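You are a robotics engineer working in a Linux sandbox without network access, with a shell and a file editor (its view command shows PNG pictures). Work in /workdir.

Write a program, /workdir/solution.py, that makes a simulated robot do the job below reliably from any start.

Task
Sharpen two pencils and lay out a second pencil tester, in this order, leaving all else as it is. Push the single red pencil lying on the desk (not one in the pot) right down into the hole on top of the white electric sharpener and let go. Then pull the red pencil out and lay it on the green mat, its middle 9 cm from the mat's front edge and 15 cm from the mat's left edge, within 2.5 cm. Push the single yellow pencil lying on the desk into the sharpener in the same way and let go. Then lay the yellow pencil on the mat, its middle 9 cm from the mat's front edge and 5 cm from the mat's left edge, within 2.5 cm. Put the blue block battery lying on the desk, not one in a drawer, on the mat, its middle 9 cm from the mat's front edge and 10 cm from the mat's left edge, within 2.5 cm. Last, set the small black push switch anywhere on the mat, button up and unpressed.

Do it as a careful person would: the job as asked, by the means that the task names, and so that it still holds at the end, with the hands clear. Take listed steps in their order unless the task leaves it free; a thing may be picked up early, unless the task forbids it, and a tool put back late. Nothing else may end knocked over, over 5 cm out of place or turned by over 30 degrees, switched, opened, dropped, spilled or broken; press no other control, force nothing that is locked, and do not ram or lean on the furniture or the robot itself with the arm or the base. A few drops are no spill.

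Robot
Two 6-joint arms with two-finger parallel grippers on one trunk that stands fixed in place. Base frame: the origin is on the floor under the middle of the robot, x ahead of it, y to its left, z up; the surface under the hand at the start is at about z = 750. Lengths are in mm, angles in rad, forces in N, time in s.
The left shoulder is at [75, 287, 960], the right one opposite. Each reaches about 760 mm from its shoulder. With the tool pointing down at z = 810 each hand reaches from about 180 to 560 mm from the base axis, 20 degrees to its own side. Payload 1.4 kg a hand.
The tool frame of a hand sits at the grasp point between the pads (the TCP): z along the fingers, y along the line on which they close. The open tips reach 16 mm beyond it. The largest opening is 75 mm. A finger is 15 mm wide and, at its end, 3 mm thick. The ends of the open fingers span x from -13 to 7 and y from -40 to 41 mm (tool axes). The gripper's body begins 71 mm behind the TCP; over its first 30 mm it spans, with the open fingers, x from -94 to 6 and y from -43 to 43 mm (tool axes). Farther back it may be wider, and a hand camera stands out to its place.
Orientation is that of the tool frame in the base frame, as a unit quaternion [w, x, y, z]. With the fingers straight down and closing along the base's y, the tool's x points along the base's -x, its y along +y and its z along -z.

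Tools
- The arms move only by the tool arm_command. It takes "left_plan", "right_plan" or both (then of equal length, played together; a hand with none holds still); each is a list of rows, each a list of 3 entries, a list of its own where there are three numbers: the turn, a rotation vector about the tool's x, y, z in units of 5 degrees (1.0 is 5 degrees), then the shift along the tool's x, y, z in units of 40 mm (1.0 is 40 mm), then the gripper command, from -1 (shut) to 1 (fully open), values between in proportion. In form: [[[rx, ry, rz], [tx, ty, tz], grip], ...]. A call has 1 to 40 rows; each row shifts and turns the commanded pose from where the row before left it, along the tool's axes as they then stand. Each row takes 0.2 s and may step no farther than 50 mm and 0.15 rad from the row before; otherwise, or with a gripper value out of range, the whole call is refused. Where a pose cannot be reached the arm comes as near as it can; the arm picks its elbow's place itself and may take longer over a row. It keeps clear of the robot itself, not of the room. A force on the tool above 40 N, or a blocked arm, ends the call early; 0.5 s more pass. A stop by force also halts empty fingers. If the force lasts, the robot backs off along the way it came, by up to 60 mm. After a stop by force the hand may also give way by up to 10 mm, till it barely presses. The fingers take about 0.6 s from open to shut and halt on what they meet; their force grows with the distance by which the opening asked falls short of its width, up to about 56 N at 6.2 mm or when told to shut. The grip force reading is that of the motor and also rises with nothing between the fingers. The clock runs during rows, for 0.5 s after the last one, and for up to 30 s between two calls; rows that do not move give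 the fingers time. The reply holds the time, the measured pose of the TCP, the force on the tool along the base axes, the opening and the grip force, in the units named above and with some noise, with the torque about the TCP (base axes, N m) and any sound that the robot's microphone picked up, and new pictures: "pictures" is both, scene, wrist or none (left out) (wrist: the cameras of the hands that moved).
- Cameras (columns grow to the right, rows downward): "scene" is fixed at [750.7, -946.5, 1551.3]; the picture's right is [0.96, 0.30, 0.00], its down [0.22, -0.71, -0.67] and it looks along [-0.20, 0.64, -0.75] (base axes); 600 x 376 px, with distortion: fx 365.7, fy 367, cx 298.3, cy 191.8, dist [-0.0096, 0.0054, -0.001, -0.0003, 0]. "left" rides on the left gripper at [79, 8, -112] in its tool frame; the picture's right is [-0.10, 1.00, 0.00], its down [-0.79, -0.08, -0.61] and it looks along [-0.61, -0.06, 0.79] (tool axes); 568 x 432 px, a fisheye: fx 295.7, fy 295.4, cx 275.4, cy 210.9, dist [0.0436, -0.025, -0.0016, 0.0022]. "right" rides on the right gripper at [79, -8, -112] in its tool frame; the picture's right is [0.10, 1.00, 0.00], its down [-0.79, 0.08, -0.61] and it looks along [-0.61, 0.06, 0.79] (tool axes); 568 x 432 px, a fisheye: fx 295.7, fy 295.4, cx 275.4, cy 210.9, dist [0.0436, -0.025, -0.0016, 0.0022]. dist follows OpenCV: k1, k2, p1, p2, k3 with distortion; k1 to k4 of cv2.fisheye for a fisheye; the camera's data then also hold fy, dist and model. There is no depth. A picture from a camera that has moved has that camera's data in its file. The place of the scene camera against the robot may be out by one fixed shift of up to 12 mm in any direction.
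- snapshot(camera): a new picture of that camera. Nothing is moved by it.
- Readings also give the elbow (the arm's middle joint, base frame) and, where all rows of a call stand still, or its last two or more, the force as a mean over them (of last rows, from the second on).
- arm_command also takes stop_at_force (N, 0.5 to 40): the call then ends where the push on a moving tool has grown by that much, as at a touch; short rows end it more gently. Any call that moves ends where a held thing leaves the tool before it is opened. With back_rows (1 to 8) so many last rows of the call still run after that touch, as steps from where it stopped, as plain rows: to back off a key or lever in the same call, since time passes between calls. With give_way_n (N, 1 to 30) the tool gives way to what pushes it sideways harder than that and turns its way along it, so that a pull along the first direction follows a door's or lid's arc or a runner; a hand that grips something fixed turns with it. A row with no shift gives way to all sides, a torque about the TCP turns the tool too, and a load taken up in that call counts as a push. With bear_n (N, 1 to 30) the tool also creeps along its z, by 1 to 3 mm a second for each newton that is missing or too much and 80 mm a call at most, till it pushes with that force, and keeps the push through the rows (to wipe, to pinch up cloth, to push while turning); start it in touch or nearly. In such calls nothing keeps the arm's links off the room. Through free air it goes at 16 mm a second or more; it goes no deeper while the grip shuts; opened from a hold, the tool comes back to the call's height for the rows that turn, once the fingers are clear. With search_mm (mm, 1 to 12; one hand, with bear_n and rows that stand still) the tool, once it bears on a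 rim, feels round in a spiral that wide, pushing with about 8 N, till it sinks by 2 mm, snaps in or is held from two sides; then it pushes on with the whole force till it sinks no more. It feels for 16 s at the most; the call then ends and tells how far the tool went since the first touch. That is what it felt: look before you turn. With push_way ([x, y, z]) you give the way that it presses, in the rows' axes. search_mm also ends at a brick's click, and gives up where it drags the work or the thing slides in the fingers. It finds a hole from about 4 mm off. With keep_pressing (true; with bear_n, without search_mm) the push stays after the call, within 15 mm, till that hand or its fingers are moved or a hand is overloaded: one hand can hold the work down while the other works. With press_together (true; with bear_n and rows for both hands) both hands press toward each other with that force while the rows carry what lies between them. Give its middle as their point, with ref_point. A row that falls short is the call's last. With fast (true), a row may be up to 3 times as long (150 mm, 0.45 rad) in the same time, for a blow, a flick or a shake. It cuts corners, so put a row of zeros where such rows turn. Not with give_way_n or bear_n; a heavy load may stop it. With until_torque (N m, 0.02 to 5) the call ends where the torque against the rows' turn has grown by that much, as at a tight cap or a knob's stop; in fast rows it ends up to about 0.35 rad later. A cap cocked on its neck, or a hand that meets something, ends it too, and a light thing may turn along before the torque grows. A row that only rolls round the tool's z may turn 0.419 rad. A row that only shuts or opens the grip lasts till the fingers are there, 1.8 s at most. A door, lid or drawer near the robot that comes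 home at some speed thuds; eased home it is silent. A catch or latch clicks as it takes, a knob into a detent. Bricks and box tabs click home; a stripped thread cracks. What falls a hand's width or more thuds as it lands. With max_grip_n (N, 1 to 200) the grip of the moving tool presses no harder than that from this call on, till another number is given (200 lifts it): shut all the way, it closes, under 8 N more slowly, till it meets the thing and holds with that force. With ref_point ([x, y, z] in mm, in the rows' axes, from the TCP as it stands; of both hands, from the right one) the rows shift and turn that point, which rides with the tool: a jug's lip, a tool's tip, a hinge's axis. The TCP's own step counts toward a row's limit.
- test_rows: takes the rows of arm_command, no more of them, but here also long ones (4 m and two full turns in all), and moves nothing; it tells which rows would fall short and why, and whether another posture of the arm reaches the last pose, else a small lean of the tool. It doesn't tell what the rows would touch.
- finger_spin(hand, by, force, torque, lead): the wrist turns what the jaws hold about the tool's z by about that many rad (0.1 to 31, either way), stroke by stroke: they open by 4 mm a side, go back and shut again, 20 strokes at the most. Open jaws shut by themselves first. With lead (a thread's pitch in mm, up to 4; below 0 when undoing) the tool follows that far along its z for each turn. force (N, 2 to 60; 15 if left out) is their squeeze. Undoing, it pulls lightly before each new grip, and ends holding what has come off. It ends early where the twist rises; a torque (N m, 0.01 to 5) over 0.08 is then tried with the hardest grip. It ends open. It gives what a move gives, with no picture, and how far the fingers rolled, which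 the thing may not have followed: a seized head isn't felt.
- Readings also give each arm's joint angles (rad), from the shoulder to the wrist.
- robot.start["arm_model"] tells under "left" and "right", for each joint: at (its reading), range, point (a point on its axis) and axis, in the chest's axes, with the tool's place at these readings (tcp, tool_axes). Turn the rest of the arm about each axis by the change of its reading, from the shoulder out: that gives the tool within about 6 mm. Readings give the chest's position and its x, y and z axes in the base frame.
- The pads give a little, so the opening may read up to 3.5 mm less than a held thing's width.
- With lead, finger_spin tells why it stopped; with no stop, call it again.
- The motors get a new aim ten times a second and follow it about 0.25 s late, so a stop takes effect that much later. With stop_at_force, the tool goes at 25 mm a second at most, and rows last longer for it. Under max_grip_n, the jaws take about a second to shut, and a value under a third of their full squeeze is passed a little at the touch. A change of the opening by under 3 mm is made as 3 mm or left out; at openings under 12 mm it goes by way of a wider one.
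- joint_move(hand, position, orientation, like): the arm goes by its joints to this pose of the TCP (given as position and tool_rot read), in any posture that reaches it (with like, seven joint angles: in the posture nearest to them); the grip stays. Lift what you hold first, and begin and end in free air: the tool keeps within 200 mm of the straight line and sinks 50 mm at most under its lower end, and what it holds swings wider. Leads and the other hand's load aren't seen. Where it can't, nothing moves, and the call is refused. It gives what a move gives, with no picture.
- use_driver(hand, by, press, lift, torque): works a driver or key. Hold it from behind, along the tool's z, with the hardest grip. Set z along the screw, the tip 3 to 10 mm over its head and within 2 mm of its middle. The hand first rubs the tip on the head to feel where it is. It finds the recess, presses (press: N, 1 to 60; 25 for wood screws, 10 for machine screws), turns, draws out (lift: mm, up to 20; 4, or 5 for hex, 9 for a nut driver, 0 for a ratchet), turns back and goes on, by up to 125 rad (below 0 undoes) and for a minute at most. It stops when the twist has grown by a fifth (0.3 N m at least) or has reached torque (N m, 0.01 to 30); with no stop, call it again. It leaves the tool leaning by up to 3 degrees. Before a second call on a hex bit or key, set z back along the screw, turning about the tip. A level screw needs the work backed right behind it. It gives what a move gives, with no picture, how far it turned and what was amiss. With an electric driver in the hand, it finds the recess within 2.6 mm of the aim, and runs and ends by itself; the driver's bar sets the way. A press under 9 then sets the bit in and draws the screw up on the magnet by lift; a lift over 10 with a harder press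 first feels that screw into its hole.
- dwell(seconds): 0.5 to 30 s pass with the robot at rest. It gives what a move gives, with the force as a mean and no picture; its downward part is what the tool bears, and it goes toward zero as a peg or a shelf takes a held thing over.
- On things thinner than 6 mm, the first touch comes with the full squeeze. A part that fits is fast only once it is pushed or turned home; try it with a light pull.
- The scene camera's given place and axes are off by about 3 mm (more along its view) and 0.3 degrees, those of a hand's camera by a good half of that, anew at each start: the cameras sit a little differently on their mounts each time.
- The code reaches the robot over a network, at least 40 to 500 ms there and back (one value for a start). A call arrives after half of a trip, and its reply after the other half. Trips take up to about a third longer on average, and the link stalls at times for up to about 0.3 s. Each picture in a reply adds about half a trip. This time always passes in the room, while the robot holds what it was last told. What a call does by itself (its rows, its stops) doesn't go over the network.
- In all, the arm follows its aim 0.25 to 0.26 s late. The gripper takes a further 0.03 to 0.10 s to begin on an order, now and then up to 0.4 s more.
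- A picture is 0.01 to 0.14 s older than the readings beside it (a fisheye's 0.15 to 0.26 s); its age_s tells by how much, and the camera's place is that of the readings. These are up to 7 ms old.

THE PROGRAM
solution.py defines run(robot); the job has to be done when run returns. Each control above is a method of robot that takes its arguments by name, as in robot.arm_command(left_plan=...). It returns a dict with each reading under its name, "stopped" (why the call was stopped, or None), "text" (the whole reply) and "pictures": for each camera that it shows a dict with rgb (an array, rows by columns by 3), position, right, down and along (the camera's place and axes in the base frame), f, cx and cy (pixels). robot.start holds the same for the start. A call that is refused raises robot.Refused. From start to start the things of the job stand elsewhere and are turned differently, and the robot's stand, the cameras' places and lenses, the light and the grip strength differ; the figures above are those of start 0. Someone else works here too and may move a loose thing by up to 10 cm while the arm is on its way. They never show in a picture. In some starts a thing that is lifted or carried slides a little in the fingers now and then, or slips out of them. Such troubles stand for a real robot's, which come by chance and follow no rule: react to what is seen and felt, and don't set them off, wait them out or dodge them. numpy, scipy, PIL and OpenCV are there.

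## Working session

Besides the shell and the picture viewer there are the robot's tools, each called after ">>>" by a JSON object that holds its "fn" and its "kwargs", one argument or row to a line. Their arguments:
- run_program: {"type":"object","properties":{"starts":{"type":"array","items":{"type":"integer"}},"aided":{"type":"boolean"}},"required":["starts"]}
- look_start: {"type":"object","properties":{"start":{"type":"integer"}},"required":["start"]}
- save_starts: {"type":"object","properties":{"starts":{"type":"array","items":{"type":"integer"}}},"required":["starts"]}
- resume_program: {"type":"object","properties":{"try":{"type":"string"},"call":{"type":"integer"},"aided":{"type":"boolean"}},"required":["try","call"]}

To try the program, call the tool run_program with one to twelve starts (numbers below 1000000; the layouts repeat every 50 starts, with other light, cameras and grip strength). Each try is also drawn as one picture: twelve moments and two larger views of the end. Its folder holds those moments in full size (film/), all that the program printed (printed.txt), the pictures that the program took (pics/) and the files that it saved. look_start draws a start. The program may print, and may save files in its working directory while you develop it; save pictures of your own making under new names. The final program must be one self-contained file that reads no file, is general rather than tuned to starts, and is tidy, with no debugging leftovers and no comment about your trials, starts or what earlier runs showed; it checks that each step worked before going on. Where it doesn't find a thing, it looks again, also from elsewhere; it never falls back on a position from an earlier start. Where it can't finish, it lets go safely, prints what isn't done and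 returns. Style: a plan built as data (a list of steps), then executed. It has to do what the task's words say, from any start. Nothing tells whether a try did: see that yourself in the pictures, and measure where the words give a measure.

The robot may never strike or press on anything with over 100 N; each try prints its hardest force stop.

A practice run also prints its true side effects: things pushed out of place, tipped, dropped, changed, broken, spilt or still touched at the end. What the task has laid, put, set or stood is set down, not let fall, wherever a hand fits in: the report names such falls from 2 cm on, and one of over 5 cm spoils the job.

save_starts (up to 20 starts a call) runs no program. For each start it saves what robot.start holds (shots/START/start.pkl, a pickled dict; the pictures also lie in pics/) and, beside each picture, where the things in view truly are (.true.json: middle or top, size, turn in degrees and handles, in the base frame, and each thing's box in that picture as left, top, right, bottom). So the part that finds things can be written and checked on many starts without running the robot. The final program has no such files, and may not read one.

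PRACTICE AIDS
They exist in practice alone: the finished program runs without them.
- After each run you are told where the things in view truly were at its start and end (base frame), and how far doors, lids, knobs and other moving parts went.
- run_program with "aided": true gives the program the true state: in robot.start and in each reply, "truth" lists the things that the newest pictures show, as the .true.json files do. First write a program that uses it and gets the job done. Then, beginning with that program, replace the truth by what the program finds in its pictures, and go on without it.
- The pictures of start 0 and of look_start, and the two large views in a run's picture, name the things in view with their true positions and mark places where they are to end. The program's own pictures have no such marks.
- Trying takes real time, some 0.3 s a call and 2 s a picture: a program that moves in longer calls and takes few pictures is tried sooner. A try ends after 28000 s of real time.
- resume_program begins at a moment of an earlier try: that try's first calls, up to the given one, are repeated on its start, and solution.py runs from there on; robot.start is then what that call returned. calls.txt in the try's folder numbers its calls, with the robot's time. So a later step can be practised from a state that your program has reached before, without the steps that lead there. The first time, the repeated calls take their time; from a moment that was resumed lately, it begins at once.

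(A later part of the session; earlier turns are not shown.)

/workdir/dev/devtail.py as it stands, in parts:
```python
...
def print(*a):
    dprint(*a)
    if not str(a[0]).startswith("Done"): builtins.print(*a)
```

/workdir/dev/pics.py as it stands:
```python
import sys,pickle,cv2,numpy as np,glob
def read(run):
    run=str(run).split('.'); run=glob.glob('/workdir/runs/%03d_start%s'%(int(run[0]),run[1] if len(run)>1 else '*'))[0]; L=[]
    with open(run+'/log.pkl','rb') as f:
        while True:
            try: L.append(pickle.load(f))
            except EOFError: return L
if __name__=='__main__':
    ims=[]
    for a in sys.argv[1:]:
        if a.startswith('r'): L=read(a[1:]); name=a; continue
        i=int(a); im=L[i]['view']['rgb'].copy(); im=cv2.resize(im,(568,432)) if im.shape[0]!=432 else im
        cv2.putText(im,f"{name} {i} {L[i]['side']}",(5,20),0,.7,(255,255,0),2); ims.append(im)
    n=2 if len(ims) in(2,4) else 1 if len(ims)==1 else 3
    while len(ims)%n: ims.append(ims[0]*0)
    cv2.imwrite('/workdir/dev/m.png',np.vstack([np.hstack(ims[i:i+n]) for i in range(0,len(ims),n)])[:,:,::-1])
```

>>> {"fn": "run_program", "kwargs": {
  "starts": [7,11,12,14,15,16,17,18],
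  "aided": true
}}

```text
start 7: the program ran to its end; ended at 673 s after 362 calls; force stops 0; side effects: none; picture: runs/018_start7/film.png
truly, at the start (base frame, mm): blunt pencil middle [360.0, -62.0, 753.0], turned 0.0 degrees; sharpener hole top [540.0, 120.0, 810.0], turned -90.0 degrees; craft mat middle [716.0, -350.0, 751.0], turned -90.0 degrees; blunt pencil middle [406.0, -15.0, 753.0], turned 180.0 degrees; block battery middle [424.0, -150.0, 759.0], turned -90.0 degrees; push switch middle [211.0, -222.0, 753.0], turned -168.0 degrees; push switch button middle [211.0, -222.0, 759.0], slid to -0.0 (shut 0.0, open 2.0); electric pencil sharpener middle [540.0, 120.0, 798.0], turned -90.0 degrees; shavings drawer middle [525.0, 120.0, 764.0], slid to 0.0 (shut 0.0, open 48.0); beech block middle [453.0, 261.0, 754.0], turned -103.0 degrees; acrylic bar middle [487.0, 244.0, 752.0], turned -88.0 degrees; steel bar middle [521.0, 268.0, 752.0], turned -96.0 degrees; copper strip middle [555.0, 250.0, 751.0], turned -81.0 degrees; glued pencil middle [677.0, -268.0, 762.0], turned 9.0 degrees; glued pencil middle [681.0, -302.0, 762.0], turned 9.0 degrees; taped battery middle [694.0, -282.0, 762.0], turned -81.0 degrees
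truly, at the end (base frame, mm): blunt pencil middle [584.0, -200.0, 756.0], turned 160.0 degrees; sharpener hole top [540.0, 119.0, 810.0], turned -90.0 degrees; craft mat middle [716.0, -350.0, 751.0], turned -90.0 degrees; blunt pencil middle [578.0, -103.0, 756.0], turned 1.0 degrees; block battery middle [589.0, -145.0, 762.0], turned -89.0 degrees; push switch middle [211.0, -222.0, 753.0], turned -168.0 degrees; finished pencil tester middle [322.0, 500.0, 762.0], turned -90.0 degrees; beech block middle [453.0, 261.0, 754.0], turned -103.0 degrees; glass test dish middle [495.0, 370.0, 765.0], turned -90.0 degrees; water beaker middle [490.0, 475.0, 796.0], turned -90.0 degrees; acrylic bar middle [487.0, 244.0, 752.0], turned -88.0 degrees; steel bar middle [521.0, 268.0, 752.0], turned -96.0 degrees; roll of clear tape middle [470.0, 565.0, 759.0], turned -90.0 degrees; copper strip middle [555.0, 250.0, 751.0], turned -81.0 degrees; electric pencil sharpener middle [540.0, 119.0, 798.0], turned -90.0 degrees; shavings drawer middle [525.0, 119.0, 764.0], slid to 0.0 (shut 0.0, open 48.0)
truly, parts that move: push switch button slides from 0 (shut) to 2 (open) mm: -0 at the start, -0 to -0 on the way, -0 at the end; shavings drawer slides from 0 (shut) to 48 (open) mm: 0 at the start, 0 to 0 on the way, 0 at the end; tester button slides from 0 (shut) to 2 (open) mm: -0 at the start, -0 to -0 on the way, -0 at the end; top right parts cabinet drawer slides from 0 (shut) to 125 (open) mm: 0 at the start, 0 to 0 on the way, 0 at the end
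Trouble: the yellow pencil is in the fingers' way
Trouble: the yellow pencil is in the fingers' way
Trouble: the yellow pencil is in the fingers' way
Trouble: the push switch is in the fingers' way
Trouble: the push switch is in the fingers' way
Trouble: the push switch is in the fingers' way
Trouble: the push switch is in the fingers' way
Trouble: the push switch is in the fingers' way
Trouble: the push switch is in the fingers' way
Trouble: the push switch is in the fingers' way
Trouble: the push switch is in the fingers' way
Trouble: the push switch is in the fingers' way
Trouble: the push switch is not where it was
Not done: set the push switch on the mat; check the layout

start 11: the program ran to its end; ended at 406 s after 190 calls; force stops 0; side effects: none; picture: runs/018_start11/film.png
truly, at the start (base frame, mm): blunt pencil middle [376.0, -59.0, 753.0], turned 0.0 degrees; sharpener hole top [540.0, 170.0, 810.0], turned -90.0 degrees; craft mat middle [716.0, -300.0, 751.0], turned -90.0 degrees; blunt pencil middle [400.0, 33.0, 753.0], turned 180.0 degrees; block battery middle [424.0, -100.0, 759.0], turned -90.0 degrees; push switch middle [248.0, -109.0, 753.0], turned 107.0 degrees; electric pencil sharpener middle [540.0, 170.0, 798.0], turned -90.0 degrees; shavings drawer middle [525.0, 170.0, 764.0], slid to 0.0 (shut 0.0, open 48.0); beech block middle [453.0, 311.0, 754.0], turned -103.0 degrees; acrylic bar middle [487.0, 294.0, 752.0], turned -88.0 degrees; steel bar middle [521.0, 318.0, 752.0], turned -96.0 degrees
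truly, at the end (base frame, mm): blunt pencil middle [587.0, -152.0, 756.0], turned 158.0 degrees; sharpener hole top [540.0, 170.0, 810.0], turned -90.0 degrees; craft mat middle [716.0, -300.0, 751.0], turned -90.0 degrees; blunt pencil middle [581.0, -55.0, 756.0], turned 0.0 degrees; block battery middle [588.0, -97.0, 762.0], turned -89.0 degrees; push switch middle [535.0, -179.0, 756.0], turned 0.0 degrees; beech block middle [453.0, 311.0, 754.0], turned -103.0 degrees; finished pencil tester middle [322.0, 550.0, 762.0], turned -90.0 degrees; acrylic bar middle [487.0, 294.0, 752.0], turned -88.0 degrees; glass test dish middle [495.0, 420.0, 765.0], turned -90.0 degrees; water beaker middle [490.0, 525.0, 796.0], turned -90.0 degrees; steel bar middle [521.0, 318.0, 752.0], turned -96.0 degrees; electric pencil sharpener middle [540.0, 170.0, 798.0], turned -90.0 degrees; copper strip middle [555.0, 300.0, 751.0], turned -81.0 degrees; tape strip middle [549.0, -447.0, 754.0], its own corners [[530.0, -437.0, 754.0], [529.0, -456.0, 754.0], [568.0, -457.0, 758.0], [568.0, -438.0, 758.0]], 100% lying open; shavings drawer middle [525.0, 170.0, 764.0], slid to 0.0 (shut 0.0, open 48.0)
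truly, parts that move: shavings drawer slides from 0 (shut) to 48 (open) mm: 0 at the start, 0 to 0 on the way, 0 at the end; push switch button slides from 0 (shut) to 2 (open) mm: -0 at the start, -0 to -0 on the way, -0 at the end; sharpener power switch turns from -10 (shut) to 10 (open) degrees: 10 at the start, 10 to 10 on the way, 10 at the end; lamp button slides from 0 (shut) to 3 (open) mm: -0 at the start, -0 to -0 on the way, -0 at the end; top right parts cabinet drawer slides from 0 (shut) to 125 (open) mm: 0 at the start, 0 to 0 on the way, 0 at the end; tester button slides from 0 (shut) to 2 (open) mm: -0 at the start, -0 to -0 on the way, -0 at the end; middle right parts cabinet drawer slides from 0 (shut) to 125 (open) mm: 0 at the start, 0 to 0 on the way, 0 at the end

start 12: the program ran to its end; ended at 365 s after 206 calls; force stops 0; side effects: none; picture: runs/018_start12/film.png
truly, at the start (base frame, mm): blunt pencil middle [328.0, -99.0, 753.0], turned 0.0 degrees; sharpener hole top [490.0, 120.0, 810.0], turned -90.0 degrees; craft mat middle [666.0, -350.0, 751.0], turned -90.0 degrees; blunt pencil middle [355.0, -29.0, 753.0], turned 180.0 degrees; block battery middle [374.0, -150.0, 759.0], turned -90.0 degrees; push switch middle [348.0, -231.0, 753.0], turned -145.0 degrees; electric pencil sharpener middle [490.0, 120.0, 798.0], turned -90.0 degrees; shavings drawer middle [475.0, 120.0, 764.0], slid to 0.0 (shut 0.0, open 48.0); beech block middle [403.0, 261.0, 754.0], turned -103.0 degrees; acrylic bar middle [437.0, 244.0, 752.0], turned -88.0 degrees; glued pencil middle [627.0, -268.0, 762.0], turned 9.0 degrees; steel bar middle [471.0, 268.0, 752.0], turned -96.0 degrees; glued pencil middle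 [631.0, -302.0, 762.0], turned 9.0 degrees; copper strip middle [505.0, 250.0, 751.0], turned -81.0 degrees; taped battery middle [644.0, -282.0, 762.0], turned -81.0 degrees; release card middle [501.0, -530.0, 753.0], turned -87.0 degrees
truly, at the end (base frame, mm): blunt pencil middle [530.0, -199.0, 756.0], turned 158.0 degrees; sharpener hole top [490.0, 120.0, 810.0], turned -90.0 degrees; craft mat middle [666.0, -350.0, 751.0], turned -90.0 degrees; blunt pencil middle [531.0, -102.0, 756.0], turned -1.0 degrees; block battery middle [533.0, -145.0, 762.0], turned -90.0 degrees; push switch middle [481.0, -228.0, 756.0], turned 180.0 degrees; finished pencil tester middle [272.0, 500.0, 762.0], turned -90.0 degrees; beech block middle [403.0, 261.0, 754.0], turned -103.0 degrees; glass test dish middle [445.0, 370.0, 765.0], turned -90.0 degrees; water beaker middle [440.0, 475.0, 796.0], turned -90.0 degrees; acrylic bar middle [437.0, 244.0, 752.0], turned -88.0 degrees; steel bar middle [471.0, 268.0, 752.0], turned -96.0 degrees; push switch button middle [481.0, -228.0, 762.0], slid to -0.0 (shut 0.0, open 2.0); copper strip middle [505.0, 250.0, 751.0], turned -81.0 degrees; roll of clear tape middle [420.0, 565.0, 759.0], turned -90.0 degrees; tape strip middle [499.0, -497.0, 754.0], its own corners [[479.0, -487.0, 754.0], [479.0, -506.0, 754.0], [518.0, -507.0, 758.0], [518.0, -488.0, 758.0]], 100% lying open
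truly, parts that move: shavings drawer slides from 0 (shut) to 48 (open) mm: 0 at the start, 0 to 0 on the way, 0 at the end; push switch button slides from 0 (shut) to 2 (open) mm: -0 at the start, -0 to -0 on the way, -0 at the end; lamp button slides from 0 (shut) to 3 (open) mm: -0 at the start, -0 to -0 on the way, -0 at the end; tester button slides from 0 (shut) to 2 (open) mm: -0 at the start, -0 to -0 on the way, -0 at the end; top right parts cabinet drawer slides from 0 (shut) to 125 (open) mm: 0 at the start, 0 to 0 on the way, 0 at the end; middle right parts cabinet drawer slides from 0 (shut) to 125 (open) mm: 0 at the start, 0 to 0 on the way, 0 at the end; sharpener power switch turns from -10 (shut) to 10 (open) degrees: 10 at the start, 10 to 10 on the way, 10 at the end
Trouble: the red pencil is not over the hole
Trouble: the red pencil has to be taken anew

start 14: the program ran to its end; ended at 324 s after 179 calls; force stops 0; side effects: none; picture: runs/018_start14/film.png
truly, at the start (base frame, mm): blunt pencil middle [357.0, -1.0, 753.0], turned 0.0 degrees; sharpener hole top [490.0, 170.0, 810.0], turned -90.0 degrees; craft mat middle [666.0, -300.0, 751.0], turned -90.0 degrees; blunt pencil middle [335.0, 78.0, 753.0], turned 180.0 degrees; block battery middle [374.0, -100.0, 759.0], turned -90.0 degrees; push switch middle [211.0, 35.0, 753.0], turned 19.0 degrees; electric pencil sharpener middle [490.0, 170.0, 798.0], turned -90.0 degrees; shavings drawer middle [475.0, 170.0, 764.0], slid to 0.0 (shut 0.0, open 48.0); beech block middle [403.0, 311.0, 754.0], turned -103.0 degrees; acrylic bar middle [437.0, 294.0, 752.0], turned -88.0 degrees; glued pencil middle [627.0, -218.0, 762.0], turned 9.0 degrees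; steel bar middle [471.0, 318.0, 752.0], turned -96.0 degrees; glued pencil middle [631.0, -252.0, 762.0], turned 9.0 degrees; copper strip middle [505.0, 300.0, 751.0], turned -81.0 degrees; taped battery middle [644.0, -232.0, 762.0], turned -81.0 degrees
truly, at the end (base frame, mm): blunt pencil middle [532.0, -152.0, 756.0], turned 157.0 degrees; sharpener hole top [490.0, 170.0, 810.0], turned -90.0 degrees; craft mat middle [666.0, -300.0, 751.0], turned -90.0 degrees; blunt pencil middle [531.0, -58.0, 756.0], turned -2.0 degrees; block battery middle [535.0, -97.0, 762.0], turned -90.0 degrees; push switch middle [481.0, -182.0, 756.0], turned -46.0 degrees; beech block middle [403.0, 311.0, 754.0], turned -103.0 degrees; acrylic bar middle [437.0, 294.0, 752.0], turned -88.0 degrees; glass test dish middle [445.0, 420.0, 765.0], turned -90.0 degrees; finished pencil tester middle [272.0, 550.0, 762.0], turned -90.0 degrees; steel bar middle [471.0, 318.0, 752.0], turned -96.0 degrees; water beaker middle [440.0, 525.0, 796.0], turned -90.0 degrees; electric pencil sharpener middle [490.0, 170.0, 798.0], turned -90.0 degrees; copper strip middle [505.0, 300.0, 751.0], turned -81.0 degrees; push switch button middle [481.0, -182.0, 762.0], slid to -0.0 (shut 0.0, open 2.0); shavings drawer middle [475.0, 170.0, 764.0], slid to 0.0 (shut 0.0, open 48.0)
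truly, parts that move: shavings drawer slides from 0 (shut) to 48 (open) mm: 0 at the start, 0 to 0 on the way, 0 at the end; tester button slides from 0 (shut) to 2 (open) mm: -0 at the start, -0 to -0 on the way, -0 at the end; push switch button slides from 0 (shut) to 2 (open) mm: -0 at the start, -0 to -0 on the way, -0 at the end; top right parts cabinet drawer slides from 0 (shut) to 125 (open) mm: 0 at the start, 0 to 0 on the way, 0 at the end; middle right parts cabinet drawer slides from 0 (shut) to 125 (open) mm: 0 at the start, 0 to 0 on the way, 0 at the end; sharpener power switch turns from -10 (shut) to 10 (open) degrees: 10 at the start, 10 to 10 on the way, 10 at the end
Trouble: the push switch is not where it was

start 15: the program ran to its end; ended at 322 s after 183 calls; force stops 0; side effects: none; picture: runs/018_start15/film.png
truly, at the start (base frame, mm): blunt pencil middle [336.0, 39.0, 753.0], turned 0.0 degrees; sharpener hole top [490.0, 220.0, 810.0], turned -90.0 degrees; craft mat middle [666.0, -250.0, 751.0], turned -90.0 degrees; blunt pencil middle [310.0, 71.0, 753.0], turned 180.0 degrees; block battery middle [374.0, -50.0, 759.0], turned -90.0 degrees; push switch middle [358.0, -6.0, 753.0], turned -64.0 degrees; electric pencil sharpener middle [490.0, 220.0, 798.0], turned -90.0 degrees; shavings drawer middle [475.0, 220.0, 764.0], slid to 0.0 (shut 0.0, open 48.0); glued pencil middle [627.0, -168.0, 762.0], turned 9.0 degrees; beech block middle [403.0, 361.0, 754.0], turned -103.0 degrees; acrylic bar middle [437.0, 344.0, 752.0], turned -88.0 degrees; glued pencil middle [631.0, -202.0, 762.0], turned 9.0 degrees; taped battery middle [644.0, -182.0, 762.0], turned -81.0 degrees; steel bar middle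 [471.0, 368.0, 752.0], turned -96.0 degrees; release card middle [501.0, -430.0, 753.0], turned -87.0 degrees; copper strip middle [505.0, 350.0, 751.0], turned -81.0 degrees
truly, at the end (base frame, mm): blunt pencil middle [532.0, -105.0, 756.0], turned -1.0 degrees; sharpener hole top [490.0, 220.0, 810.0], turned -90.0 degrees; craft mat middle [666.0, -250.0, 751.0], turned -90.0 degrees; blunt pencil middle [533.0, 0.0, 756.0], turned 0.0 degrees; block battery middle [533.0, -50.0, 762.0], turned -88.0 degrees; push switch middle [483.0, -151.0, 756.0], turned -179.0 degrees; beech block middle [403.0, 361.0, 754.0], turned -103.0 degrees; acrylic bar middle [437.0, 344.0, 752.0], turned -88.0 degrees; steel bar middle [471.0, 368.0, 752.0], turned -96.0 degrees; electric pencil sharpener middle [490.0, 220.0, 798.0], turned -90.0 degrees; glass test dish middle [445.0, 470.0, 765.0], turned -90.0 degrees; shavings drawer middle [475.0, 220.0, 764.0], slid to 0.0 (shut 0.0, open 48.0); tape strip middle [499.0, -397.0, 754.0], its own corners [[480.0, -387.0, 754.0], [479.0, -406.0, 754.0], [518.0, -407.0, 758.0], [518.0, -388.0, 758.0]], 100% lying open; finished pencil tester middle [272.0, 600.0, 762.0], turned -90.0 degrees; copper strip middle [505.0, 350.0, 751.0], turned -81.0 degrees; tape strip middle [501.0, -430.0, 754.0], its own corners [[481.0, -421.0, 754.0], [481.0, -440.0, 754.0], [520.0, -439.0, 758.0], [520.0, -420.0, 758.0]], 100% lying open
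truly, parts that move: shavings drawer slides from 0 (shut) to 48 (open) mm: 0 at the start, 0 to 0 on the way, 0 at the end; tester button slides from 0 (shut) to 2 (open) mm: -0 at the start, -0 to -0 on the way, -0 at the end; push switch button slides from 0 (shut) to 2 (open) mm: -0 at the start, -0 to -0 on the way, -0 at the end
Trouble: the push switch is not where it was

start 16: the program ran to its end; ended at 530 s after 233 calls; force stops 0; side effects: none; picture: runs/018_start16/film.png
truly, at the start (base frame, mm): blunt pencil middle [304.0, -9.0, 753.0], turned 0.0 degrees; sharpener hole top [490.0, 170.0, 810.0], turned -90.0 degrees; craft mat middle [666.0, -300.0, 751.0], turned -90.0 degrees; blunt pencil middle [347.0, 20.0, 753.0], turned 180.0 degrees; block battery middle [374.0, -100.0, 759.0], turned -90.0 degrees; push switch middle [195.0, -137.0, 753.0], turned -72.0 degrees; push switch button middle [195.0, -137.0, 759.0], slid to -0.0 (shut 0.0, open 2.0); electric pencil sharpener middle [490.0, 170.0, 798.0], turned -90.0 degrees; shavings drawer middle [475.0, 170.0, 764.0], slid to 0.0 (shut 0.0, open 48.0); beech block middle [403.0, 311.0, 754.0], turned -103.0 degrees; acrylic bar middle [437.0, 294.0, 752.0], turned -88.0 degrees; glued pencil middle [627.0, -218.0, 762.0], turned 9.0 degrees; steel bar middle [471.0, 318.0, 752.0], turned -96.0 degrees; glued pencil middle [631.0, -252.0, 762.0], turned 9.0 degrees; copper strip middle [505.0, 300.0, 751.0], turned -81.0 degrees; taped battery middle [644.0, -232.0, 762.0], turned -81.0 degrees
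truly, at the end (base frame, mm): blunt pencil middle [533.0, -156.0, 756.0], turned 0.0 degrees; sharpener hole top [490.0, 170.0, 810.0], turned -90.0 degrees; craft mat middle [666.0, -300.0, 751.0], turned -90.0 degrees; blunt pencil middle [532.0, -53.0, 756.0], turned 0.0 degrees; block battery middle [534.0, -96.0, 762.0], turned -89.0 degrees; push switch middle [483.0, -201.0, 756.0], turned -91.0 degrees; beech block middle [403.0, 311.0, 754.0], turned -103.0 degrees; acrylic bar middle [437.0, 294.0, 752.0], turned -88.0 degrees; finished pencil tester middle [272.0, 550.0, 762.0], turned -90.0 degrees; glass test dish middle [445.0, 420.0, 765.0], turned -90.0 degrees; steel bar middle [471.0, 318.0, 752.0], turned -96.0 degrees; water beaker middle [440.0, 525.0, 796.0], turned -90.0 degrees; push switch button middle [483.0, -201.0, 762.0], slid to -0.0 (shut 0.0, open 2.0); electric pencil sharpener middle [490.0, 170.0, 798.0], turned -90.0 degrees; copper strip middle [505.0, 300.0, 751.0], turned -81.0 degrees; tape strip middle [499.0, -447.0, 754.0], its own corners [[479.0, -437.0, 754.0], [479.0, -456.0, 754.0], [518.0, -457.0, 758.0], [518.0, -438.0, 758.0]], 100% lying open
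truly, parts that move: push switch button slides from 0 (shut) to 2 (open) mm: -0 at the start, -0 to -0 on the way, -0 at the end; shavings drawer slides from 0 (shut) to 48 (open) mm: 0 at the start, 0 to 0 on the way, 0 at the end; tester button slides from 0 (shut) to 2 (open) mm: -0 at the start, -0 to -0 on the way, -0 at the end; top right parts cabinet drawer slides from 0 (shut) to 125 (open) mm: 0 at the start, 0 to 0 on the way, 0 at the end; sharpener power switch turns from -10 (shut) to 10 (open) degrees: 10 at the start, 10 to 10 on the way, 10 at the end; lamp button slides from 0 (shut) to 3 (open) mm: -0 at the start, -0 to -0 on the way, -0 at the end; middle right parts cabinet drawer slides from 0 (shut) to 125 (open) mm: 0 at the start, 0 to 0 on the way, 0 at the end
Trouble: the push switch is not in the fingers
Trouble: the push switch is not in the fingers

start 17: the program ran to its end; ended at 346 s after 186 calls; force stops 0; side effects: none; picture: runs/018_start17/film.png
truly, at the start (base frame, mm): blunt pencil middle [421.0, -83.0, 753.0], turned -45.0 degrees; sharpener hole top [679.0, -14.0, 810.0], turned -135.0 degrees; craft mat middle [471.0, -471.0, 751.0], turned -135.0 degrees; blunt pencil middle [470.0, 13.0, 753.0], turned 135.0 degrees; block battery middle [406.0, -123.0, 759.0], turned -135.0 degrees; push switch middle [305.0, 69.0, 753.0], turned -1.0 degrees; tape strip middle [249.0, -457.0, 754.0], its own corners [[242.0, -436.0, 754.0], [229.0, -449.0, 754.0], [255.0, -477.0, 758.0], [269.0, -464.0, 758.0]], 100% lying open; tape strip middle [227.0, -481.0, 754.0], its own corners [[219.0, -461.0, 754.0], [206.0, -475.0, 754.0], [234.0, -501.0, 758.0], [247.0, -487.0, 758.0]], 100% lying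 open; release card middle [227.0, -481.0, 753.0], turned -132.0 degrees; glued pencil middle [481.0, -412.0, 762.0], turned -36.0 degrees; tape strip middle [205.0, -506.0, 754.0], its own corners [[195.0, -486.0, 754.0], [183.0, -501.0, 754.0], [214.0, -525.0, 758.0], [226.0, -511.0, 758.0]], 100% lying open; glued pencil middle [502.0, -385.0, 762.0], turned -36.0 degrees; wire middle [499.0, -400.0, 772.0]; taped battery middle [503.0, -407.0, 762.0], turned -126.0 degrees; led middle [146.0, -524.0, 756.0], turned -115.0 degrees; pencil middle [244.0, -590.0, 756.0], turned -47.0 degrees
truly, at the end (base frame, mm): blunt pencil middle [479.0, -268.0, 756.0], turned -57.0 degrees; sharpener hole top [679.0, -14.0, 810.0], turned -135.0 degrees; craft mat middle [471.0, -471.0, 751.0], turned -135.0 degrees; blunt pencil middle [550.0, -194.0, 756.0], turned -57.0 degrees; block battery middle [519.0, -232.0, 762.0], turned -134.0 degrees; push switch middle [429.0, -255.0, 756.0], turned -45.0 degrees; release card middle [227.0, -482.0, 753.0], turned -132.0 degrees; tape strip middle [205.0, -506.0, 754.0], its own corners [[195.0, -486.0, 754.0], [183.0, -501.0, 754.0], [214.0, -525.0, 758.0], [226.0, -511.0, 758.0]], 100% lying open; led middle [146.0, -524.0, 756.0], turned -115.0 degrees; glued pencil middle [481.0, -412.0, 762.0], turned -36.0 degrees; glued pencil middle [502.0, -385.0, 762.0], turned -36.0 degrees; pencil middle [244.0, -590.0, 756.0], turned -47.0 degrees; brass wool tin middle [67.0, -527.0, 766.0], turned -135.0 degrees; taped battery middle [503.0, -407.0, 762.0], turned -126.0 degrees; pencil middle [226.0, -615.0, 756.0], turned -43.0 degrees; wire middle [593.0, -375.0, 756.0]
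truly, parts that move: shavings drawer slides from 0 (shut) to 48 (open) mm: 0 at the start, 0 to 0 on the way, -0 at the end; push switch button slides from 0 (shut) to 2 (open) mm: -0 at the start, -0 to -0 on the way, -0 at the end; top right parts cabinet drawer slides from 0 (shut) to 125 (open) mm: 0 at the start, 0 to 0 on the way, 0 at the end; sharpener power switch turns from -10 (shut) to 10 (open) degrees: 10 at the start, 10 to 10 on the way, 10 at the end

start 18: the program ran to its end; ended at 354 s after 166 calls; force stops 0; side effects: none; picture: runs/018_start18/film.png
truly, at the start (base frame, mm): blunt pencil middle [341.0, -13.0, 753.0], turned 0.0 degrees; sharpener hole top [490.0, 220.0, 810.0], turned -90.0 degrees; craft mat middle [666.0, -250.0, 751.0], turned -90.0 degrees; blunt pencil middle [318.0, 94.0, 753.0], turned 180.0 degrees; block battery middle [374.0, -50.0, 759.0], turned -90.0 degrees; push switch middle [349.0, 65.0, 753.0], turned -15.0 degrees; electric pencil sharpener middle [490.0, 220.0, 798.0], turned -90.0 degrees; shavings drawer middle [475.0, 220.0, 764.0], slid to 0.0 (shut 0.0, open 48.0); beech block middle [403.0, 361.0, 754.0], turned -103.0 degrees; acrylic bar middle [437.0, 344.0, 752.0], turned -88.0 degrees; glued pencil middle [627.0, -168.0, 762.0], turned 9.0 degrees; glued pencil middle [631.0, -202.0, 762.0], turned 9.0 degrees; wire middle [636.0, -180.0, 772.0]; release card middle [501.0, -430.0, 753.0], turned -87.0 degrees; taped battery middle [644.0, -182.0, 762.0], turned -81.0 degrees; steel bar middle [471.0, 368.0, 752.0], turned -96.0 degrees
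truly, at the end (base frame, mm): blunt pencil middle [529.0, -105.0, 756.0], turned -3.0 degrees; sharpener hole top [490.0, 220.0, 810.0], turned -90.0 degrees; craft mat middle [666.0, -250.0, 751.0], turned -90.0 degrees; blunt pencil middle [532.0, -5.0, 756.0], turned -1.0 degrees; block battery middle [539.0, -46.0, 762.0], turned -90.0 degrees; push switch middle [478.0, -149.0, 756.0], turned 1.0 degrees; beech block middle [403.0, 361.0, 754.0], turned -103.0 degrees; acrylic bar middle [437.0, 344.0, 752.0], turned -88.0 degrees; steel bar middle [471.0, 368.0, 752.0], turned -96.0 degrees; glass test dish middle [445.0, 470.0, 765.0], turned -90.0 degrees; electric pencil sharpener middle [490.0, 220.0, 798.0], turned -90.0 degrees; shavings drawer middle [475.0, 220.0, 764.0], slid to 0.0 (shut 0.0, open 48.0); tape strip middle [499.0, -397.0, 754.0], its own corners [[480.0, -387.0, 754.0], [479.0, -406.0, 754.0], [518.0, -407.0, 758.0], [518.0, -388.0, 758.0]], 100% lying open; finished pencil tester middle [272.0, 600.0, 762.0], turned -90.0 degrees; copper strip middle [505.0, 350.0, 751.0], turned -81.0 degrees; tape strip middle [501.0, -430.0, 754.0], its own corners [[481.0, -421.0, 754.0], [481.0, -440.0, 754.0], [520.0, -439.0, 758.0], [520.0, -420.0, 758.0]], 100% lying open
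truly, parts that move: shavings drawer slides from 0 (shut) to 48 (open) mm: 0 at the start, 0 to 0 on the way, 0 at the end; tester button slides from 0 (shut) to 2 (open) mm: -0 at the start, -0 to -0 on the way, -0 at the end; push switch button slides from 0 (shut) to 2 (open) mm: -0 at the start, -0 to -0 on the way, -0 at the end; top right parts cabinet drawer slides from 0 (shut) to 125 (open) mm: 0 at the start, 0 to 0 on the way, 0 at the end; middle right parts cabinet drawer slides from 0 (shut) to 125 (open) mm: 0 at the start, 0 to 0 on the way, 0 at the end
```

```bash
cd /workdir && python3 dev/summ.py 18 7 12 16 | cut -c1-1200; grep -B12 -m1 "in the fingers' way" runs/018_start7/dev.txt | cut -c1-150; grep -B9 -m2 "switch is in the fingers' way" runs/018_start7/dev.txt | cut -c1-150
```

```text
== 018_start12
   24 l-1/+8 p6(-1,-0,-0.6;6N) w6.5 hand[-1, -2, 0, 1, 1, 0] near[-2.4, -1.0, 6.8] !!Trouble: the red pencil is not over the hole p6(2,-1,-2.5;4N) !!Trouble: the red pencil has to be taken anew l-1/+16 p6(-0,1,-0.7;5N) w6.5 hand[-2, -2, 2, 0, 0, 0] near[-0.5, -0.3, 5.2] in-14 p7(1,0,-0.3;6N) stand[-38.6] true[(810.0, 93)]
   27 r+1/-0 stand[-34.5] true[(810.0, 93)] w6.8 p6(-1,0,-1.0;4N)
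   35 r+1/-0 p6(-1,-0,-0.5;5N) w6.5 hand[-4, 2, 0, 0, -1, 0] near[-0.9, 0.1, 5.3] in-13 p12(0,1,-2.6;4N) stand[-38.1] true[(810.0, 95)]
   38 l-1/+32 stand[-37.5] true[(810.0, 95)] w6.5 p6(2,-3,0.3;6N)
   42 r-1/+16 p6(1,1,-0.0;8N) w25.5 p6(2,2,-0.2;5N)
   47 r-1/+8 p6(-1,-0,-0.4;10N) w11.6 p6(0,0,-0.7;5N)
== 018_start16
   16 l+1/+8 p3(0,-2,1.2;4N) w6.5 hand[3, -3, -1, 0, -1, 0] near[-0.3, -0.0, 7.2] in-14 p7(1,-0,-0.2;6N) stand[-36.6] true[(810.0, 93)]
   19 l-1/+32 stand[-38.4] true[(810.0, 93)] w6.5 p6(4,-3,2.1;4N)
   27 r+1/-0 p6(0,1,1.2;7N) w6.5 hand[-2, 4, -3, 0, 0, 0] near[-0.7, -0.5, 6.9] in-12 p7(-0,0,-2.3;7N) stand[-35.3] true[(810.0, 94)]
   30 l-1/+32 stand[-37.0] true[(810.0, 94)] w6.1 p6(5,-4,1.7;4N)
   34 r-1/+16 p6(-2,-0,0.3;8N) w25.5 p6(1,2,1.1;5N)
   50 l-1/+32 l-1/+32 l-1/+32 l-1/+32 l-1/+32 l-1/+8 r-1/+0 p3(1,1,2.2;4N) w4.4 !!Trouble: the push switch is not in the fingers l-1/+32 l-1/+32 l-1/+32 l-1/+32 l-1/+32 l-1/+0 r-1/+0 p3(2,-4,1.5;3N) w4.4 !!Trouble: the push switch is not in the fingers r-1/-16 p3(2,1,1.5;9N) w11.6 p6(2,1,1.0;6N)
== 018_start7
   15 l-1/+16 p6(-1,-1,-0.2;6N) w6.7 hand[8, -2, 2, 0, 1, 0] near[-0.9, -1.7, 5.2] in-13 p7(1,0,-0.3;4N) stand[-38.1] true[(810.0, 96)]
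   18 r+1/-8 stand[-36.3] true[(810.0, 96)] w6.7 p6(2,-1,4.6;4N)
   35 r+1/-0 p6(-1,0,5.0;8N) !!Trouble: the yellow pencil is in the fingers' way r+1/-0 p6(2,1,4.7;7N) !!Trouble: the yellow pencil is in the fingers' way r+1/-8 p6(-1,1,4.6;8N) !!Trouble: the yellow pencil is in the fingers' way l+1/-0 p3(0,-0,-0.7;1N) w6.7 hand[-7, -5, -2, -1, 1, 0] near[-0.7, -0.8, 11.5] in-14 p7(-0,-0,-3.7;4N) stand[-36.9] true[(810.0, 91)]
   38 l-1/+32 stand[-36.3] true[(810.0, 91)] w5.9 p6(2,-2,0.5;4N)
   42 r-1/+24 p6(-4,0,3.6;14N) w25.9 p6(4,2,4.2;6N)
   94 r-1/-8 p6(-1,-0,4.6;22N) !!Trouble: the push switch is in the fingers' way r-1/-8 p6(-1,-1,4.7;20N) !!Trouble: the push switch is in the fingers' way r-1/-8 p6(0,-0,4.7;22N) !!Trouble: the push switch is in the fingers' way r-1/-8 p6(-2,-1,4.7;22N) !!Trouble: the push switch is in the fingers' way r-1/-8 p6(1,0,4.9;21N) !!Trouble: the push switch is in the fingers' way r-1/-16 p6(1,0,5.1;18N) !!Trouble: the push switch is in the fingers' way r-1/-8 p6(1,-1,4.7;22N) !!Trouble: the push switch is in the fingers' way r-1/-8 p6(-0,-0,5.1;20N) !!Trouble: the push switch is in the fingers' way r-1/-8 p6(0,-0,5.0;23N) !!Trouble: the push switch is in the fingers' way r-1/-8 !!Trouble: the push switch is not where it was
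      notice red pencil 0.93 [ 103.5 -153.8    3.5] -19 -0.2
Done: lay the red pencil on the mat
    grip yellow pencil right cost 1.61 z [-0.  0. -1.] x 1.0 along -20.0 [35. 68. 49. 65. 90. 36.]
      look 19 right 146 [1.5 1.3 0.8] [-0.  -0.   0.1] [0.4 0.4 0.6]
      notice yellow pencil 0.95 [-77.   34.9   0.5] 0 0.0
      notice push switch 0.59 [-5.1 70.   0. ] 19 
      notice block battery 0.21 [-161.5   -6.6   14. ] 94 
      notice red pencil 0.0 [-163.5   -8.6    0.5] 90 0.0
      look 20 right 149 [0.1 2.  0.5] [-0.1 -0.1  0.1] [0.6 0.6 0.7]
      notice yellow pencil 0.95 [-76.   34.4   0.5] 0 -0.3
      press 3 [-0.4  0.   5.4] [-2.1, -1.2, 3.2]
      press 6 [-0.6  0.2  5. ] [3.6, 3.3, 7.5]
Trouble: the yellow pencil is in the fingers' way
      look 53 right 402 [ 1.2  1.3 -1.3] [-0.4 -0.2  0.3] [1.2 1.4 1.7]
      notice push switch 0.93 [-281.  -171.7    0. ] 13 
      notice block battery 0.31 [-204.5  -96.9   14. ] 53 
      notice yellow pencil 0.0 [-365.4 -240.4    0.5] 86 0.0
      notice red pencil 0.0 [-355.4 -168.4    0.5] 50 0.0
      look 54 right 405 [1.5 0.5 0.8] [-0.2  0.1 -0.3] [1.4 1.5 1.3]
      notice push switch 0.88 [-280.1 -171.5    0. ] 13 
      press 3 [-1.2 -0.6  4.8] [-0.3, -1.4, 11.9]
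      press 6 [-1.1 -0.   4.6] [1.8, -0.6, 21.7]
Trouble: the push switch is in the fingers' way
--
      look 58 right 433 [ 0.3  1.2 -0.9] [-0.3 -0.2  0.2] [1.2 1.4 1.7]
      notice push switch 0.92 [-280.4 -172.1    0. ] 13 
      notice block battery 0.31 [-206.7  -91.7   14. ] 58 
      notice yellow pencil 0.0 [-355.5 -251.8    0.5] 70 0.0
      notice red pencil 0.0 [-347.5  -83.8    0.5] -56 0.0
      look 59 right 436 [1.5 0.5 0.3] [-0.2 -0.  -0.1] [1.5 1.5 1.3]
      notice push switch 0.9 [-280.5 -171.6    0. ] 13 
      press 3 [-1.4 -1.2  4.7] [-0.2, -2.5, 13.9]
      press 6 [-1.  -1.1  4.7] [1.3, -2.9, 19.7]
Trouble: the push switch is in the fingers' way
```

```bash
cd /workdir && awk '/Done: put the battery/{f=1} f' runs/018_start16/dev.txt | grep -v "notice [ryb]" | cut -c1-150 | head -70; python3 - <<'E'
import glob,re,numpy as np
out={}
for d in sorted(glob.glob('/workdir/runs/01[678]_*')):
    L=open(d+'/dev.txt').read().split('\n'); side=None; lastp=None
    for l in L:
        w=l.split()
        if not w: continue
        if w[0]=='look': side=w[2]; lastp=None
        if w[0]=='press' and w[1]!='3': lastp=float(re.findall(r'-?\d+\.?\d*',l)[3])
        if (w[0]=='shut' or 'fingers\' way' in l) and lastp is not None: out.setdefault((d.split('start')[1],side[0]),[]).append(lastp)
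print(' '.join('%s%s%s'%(k[0],k[1],str(v[:4]).replace(' ','')) for k,v in out.items()))
print(np.std([np.mean(v) for v in out.values()]),np.mean([np.mean(v) for v in out.values()]))
E
```

```text
Done: put the battery on the mat
      look 35 right 310 [ 0.6 -0.7 -0.6] [-0.2 -0.2  0.1] [0.2 0.6 0.4]
      notice push switch 0.54 [-82.5  92.    0. ] 78 
      look 36 right 314 [-0.3 -0.4 -0.3] [-0.   0.1 -0.1] [0.4 0.6 0.5]
      notice push switch 0.59 [ -21.3 -113.2    0. ] -21 
      look 37 right 317 [1.1 0.6 0.6] [ 0. -0. -0.] [1.2 1.3 0.9]
      notice push switch 0.96 [-247.2 -137.2    0. ] -72 
      look 38 right 322 [-0.5  1.7 -0.3] [-0.   0.1  0.2] [0.2 0.2 0.2]
    grip push switch left cost 11.19 z [ 0.53  0.   -0.85] x -0.8 along 0.0 [ 64.  41. 105.   8.  65. -14.]
    grip push switch left cost 12.67 z [ 0.53  0.   -0.85] x -0.8 along 0.0 [ 64.  41. 105.   8.  65. -14.]
    grip push switch left cost 14.82 z [ 0.53  0.   -0.85] x -0.8 along 0.0 [ 64.  41. 105.   8.  65. -14.]
    grip push switch left cost 13.04 z [ 0.53  0.   -0.85] x -0.8 along 0.0 [ 64.  41. 105.   8.  65. -14.]
    grip push switch left cost 16.88 z [ 0.53  0.   -0.85] x -0.8 along 0.0 [ 64.  41. 105.   8.  65. -14.]
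    grip push switch left cost 4.81 z [ 0.14  0.   -0.99] x -1.0 along 0.0 [67. 56. 72. 46. 74. -5.]
    grip push switch right cost 0.0 z [ 0.  0. -1.] x -1.0 along 0.0 [ 38.  41. 100.  34.  89.  35.]
      look 39 left 362 [ 1.1 -0.  -3. ] [ 0.  -0.5 -0. ] [1.4 1.  1.3]
      notice push switch 0.9 [-247.5 -137.9    0. ] -72 
      look 40 left 366 [ 3.  -0.6 -1.7] [ 0.1 -0.2  0. ] [2.3 1.6 1.4]
      notice push switch 0.93 [-247.7 -137.4    0. ] -72 
      press 3 [1.6 1.9 1.7] [-0.8, 4.9, 2.9]
      press 6 [1.3 1.7 1.3] [-0.9, 6.2, 5.4]
      press 3 [1.2 1.3 2.2] [-1.8, 4.1, 3.6]
      shut 4.4 53.9
Trouble: the push switch is not in the fingers
      look 41 right 392 [-0.3 -1.   0.6] [-0.1 -0.3  0. ] [0.6 1.3 1.4]
      notice push switch 0.9 [-243.9 -136.8    0. ] -67 
      look 42 right 397 [ 0.4 -0.3  0.3] [ 0.1  0.2 -0. ] [0.1 0.2 0.2]
    grip push switch left cost 11.08 z [ 0.53  0.   -0.85] x -0.8 along 0.0 [ 64.  40. 107.   5.  67. -10.]
    grip push switch left cost 12.58 z [ 0.53  0.   -0.85] x -0.8 along 0.0 [ 64.  40. 107.   5.  67. -10.]
    grip push switch left cost 14.71 z [ 0.53  0.   -0.85] x -0.8 along 0.0 [ 64.  40. 107.   5.  67. -10.]
    grip push switch left cost 12.95 z [ 0.53  0.   -0.85] x -0.8 along 0.0 [ 64.  40. 107.   5.  67. -10.]
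    grip push switch left cost 16.77 z [ 0.53  0.   -0.85] x -0.8 along 0.0 [ 64.  40. 107.   5.  67. -10.]
    grip push switch left cost 5.38 z [ 0.  0. -1.] x -1.0 along 0.0 [66. 64. 56. 61. 74. -2.]
    grip push switch right cost 0.0 z [ 0.  0. -1.] x -1.0 along 0.0 [ 38.  41. 100.  34.  89.  35.]
      look 43 left 438 [ 0.5 -0.9 -1.2] [-0.  -0.3  0. ] [0.9 0.7 0.9]
      notice push switch 0.89 [-243.1 -138.1    0. ] -67 
      look 44 left 441 [ 1.1 -0.3 -2.6] [ 0.  -0.5  0. ] [2.1 1.4 1.3]
      notice push switch 0.92 [-243.1 -138.1    0. ] -66 
      press 3 [ 2.2 -2.   1.1] [0.8, 0.6, 1.4]
      press 6 [ 2.  -2.   0.6] [2.6, -1.5, 4.7]
      press 3 [ 1.5 -3.5  1.5] [-2.1, 4.0, 3.0]
      shut 4.4 54.9
Trouble: the push switch is not in the fingers
      look 45 right 467 [ 0.1 -1.5 -0.1] [-0.1 -0.3  0.2] [0.6 1.2 1.3]
      notice push switch 0.91 [-241.6 -138.1    0. ] -68 
      look 46 right 472 [-0.1  0.1  0.2] [ 0.1  0.2 -0.1] [0.1 0.2 0.2]
    grip push switch right cost 9.26 z [-0.28  0.   -0.96] x -1.0 along 0.0 [ 31.  23. 140.  24.  77.  66.]
      look 47 right 484 [-1.1 -0.7 -0.3] [ 0.  -0.2  0.4] [0.6 0.9 0.9]
      notice push switch 0.88 [-240.1 -139.2    0. ] -68 
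      look 48 right 487 [ 0.9 -2.1  0.4] [0.1 0.1 0.1] [0.9 1.4 1. ]
      notice push switch 0.76 [-241.3 -138.2    0. ] -68 
      press 3 [1.2 0.7 1.8] [1.9, -2.0, 8.1]
      press 6 [1.5 1.3 0.7] [3.5, -4.2, 14.4]
      press 3 [1.8 0.9 1.5] [0.8, -2.0, 9.2]
      shut 11.6 54.0
      look 49 right 504 [ 0.1  1.6 -0.6] [-0.   0.   0.3] [0.2 0.2 0.2]
      press 3 [0.3 0.8 1.4] [0.6, -1.2, 4.1]
      press 6 [1.5 0.9 1. ] [-5.8, -0.9, 6.1]
      look 50 right 518 [ 0.2  0.5 -1.3] [0.  0.1 0.2] [0.1 0.2 0.1]
      notice push switch 0.86 [  42.5 -201.5    3. ] 91 
Done: set the push switch on the mat
      look 51 right 521 [ 1.  -1.7 -0.1] [-0.   0.1 -0.2] [0.2 0.3 0.2]
      notice push switch 0.72 [  39.9 -199.9    3. ] 81 
      look 52 right 525 [ 0.2  0.1 -0.1] [ 0.2  0.  -0. ] [0.1 0.2 0.2]
      notice push switch 0.8 [  41.5 -201.5    3. ] 91 
Done: check the layout
1l[0.0,-0.4] 1r[0.5,0.9] 25l[-0.8] 25r[-3.3,-2.8,-2.3] 4l[-1.1] 4r[1.2,1.2,2.1] 9l[-0.3,-0.6,-0.1,0.0] 10l[0.5,-0.1] 10r[1.5,2.0] 13l[-1.6] 13r[-2.1,-2.2,-2.3] 3l[0.5] 3r[0.7,0.6,0.9] 36l[-0.5,-2.1,-1.3] 36r[1.4] 5l[-0.9] 5r[1.3,0.5,1.5] 6l[0.4,0.6] 6r[1.2,1.0] 7l[0.3,-0.2,-1.4] 8l[1.1] 8r[-1.8,-2.3,-2.4] 11l[0.9] 11r[-0.9,-0.3,-0.3] 12l[-0.6,-0.7] 12r[-0.5,-0.0,-0.4] 14l[1.1] 14r[-0.7,-1.1,-0.5] 15l[-3.0,-2.7] 15r[-1.2,-0.9] 16l[0.9,1.3,0.6] 16r[1.2,0.3,0.7] 17r[2.5,3.0,2.0,3.4] 18l[-0.6,-1.0] 18r[0.5,1.2] 7r[5.0,4.7,4.6,3.6]
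1.509658001755312 0.052261396011396045
```

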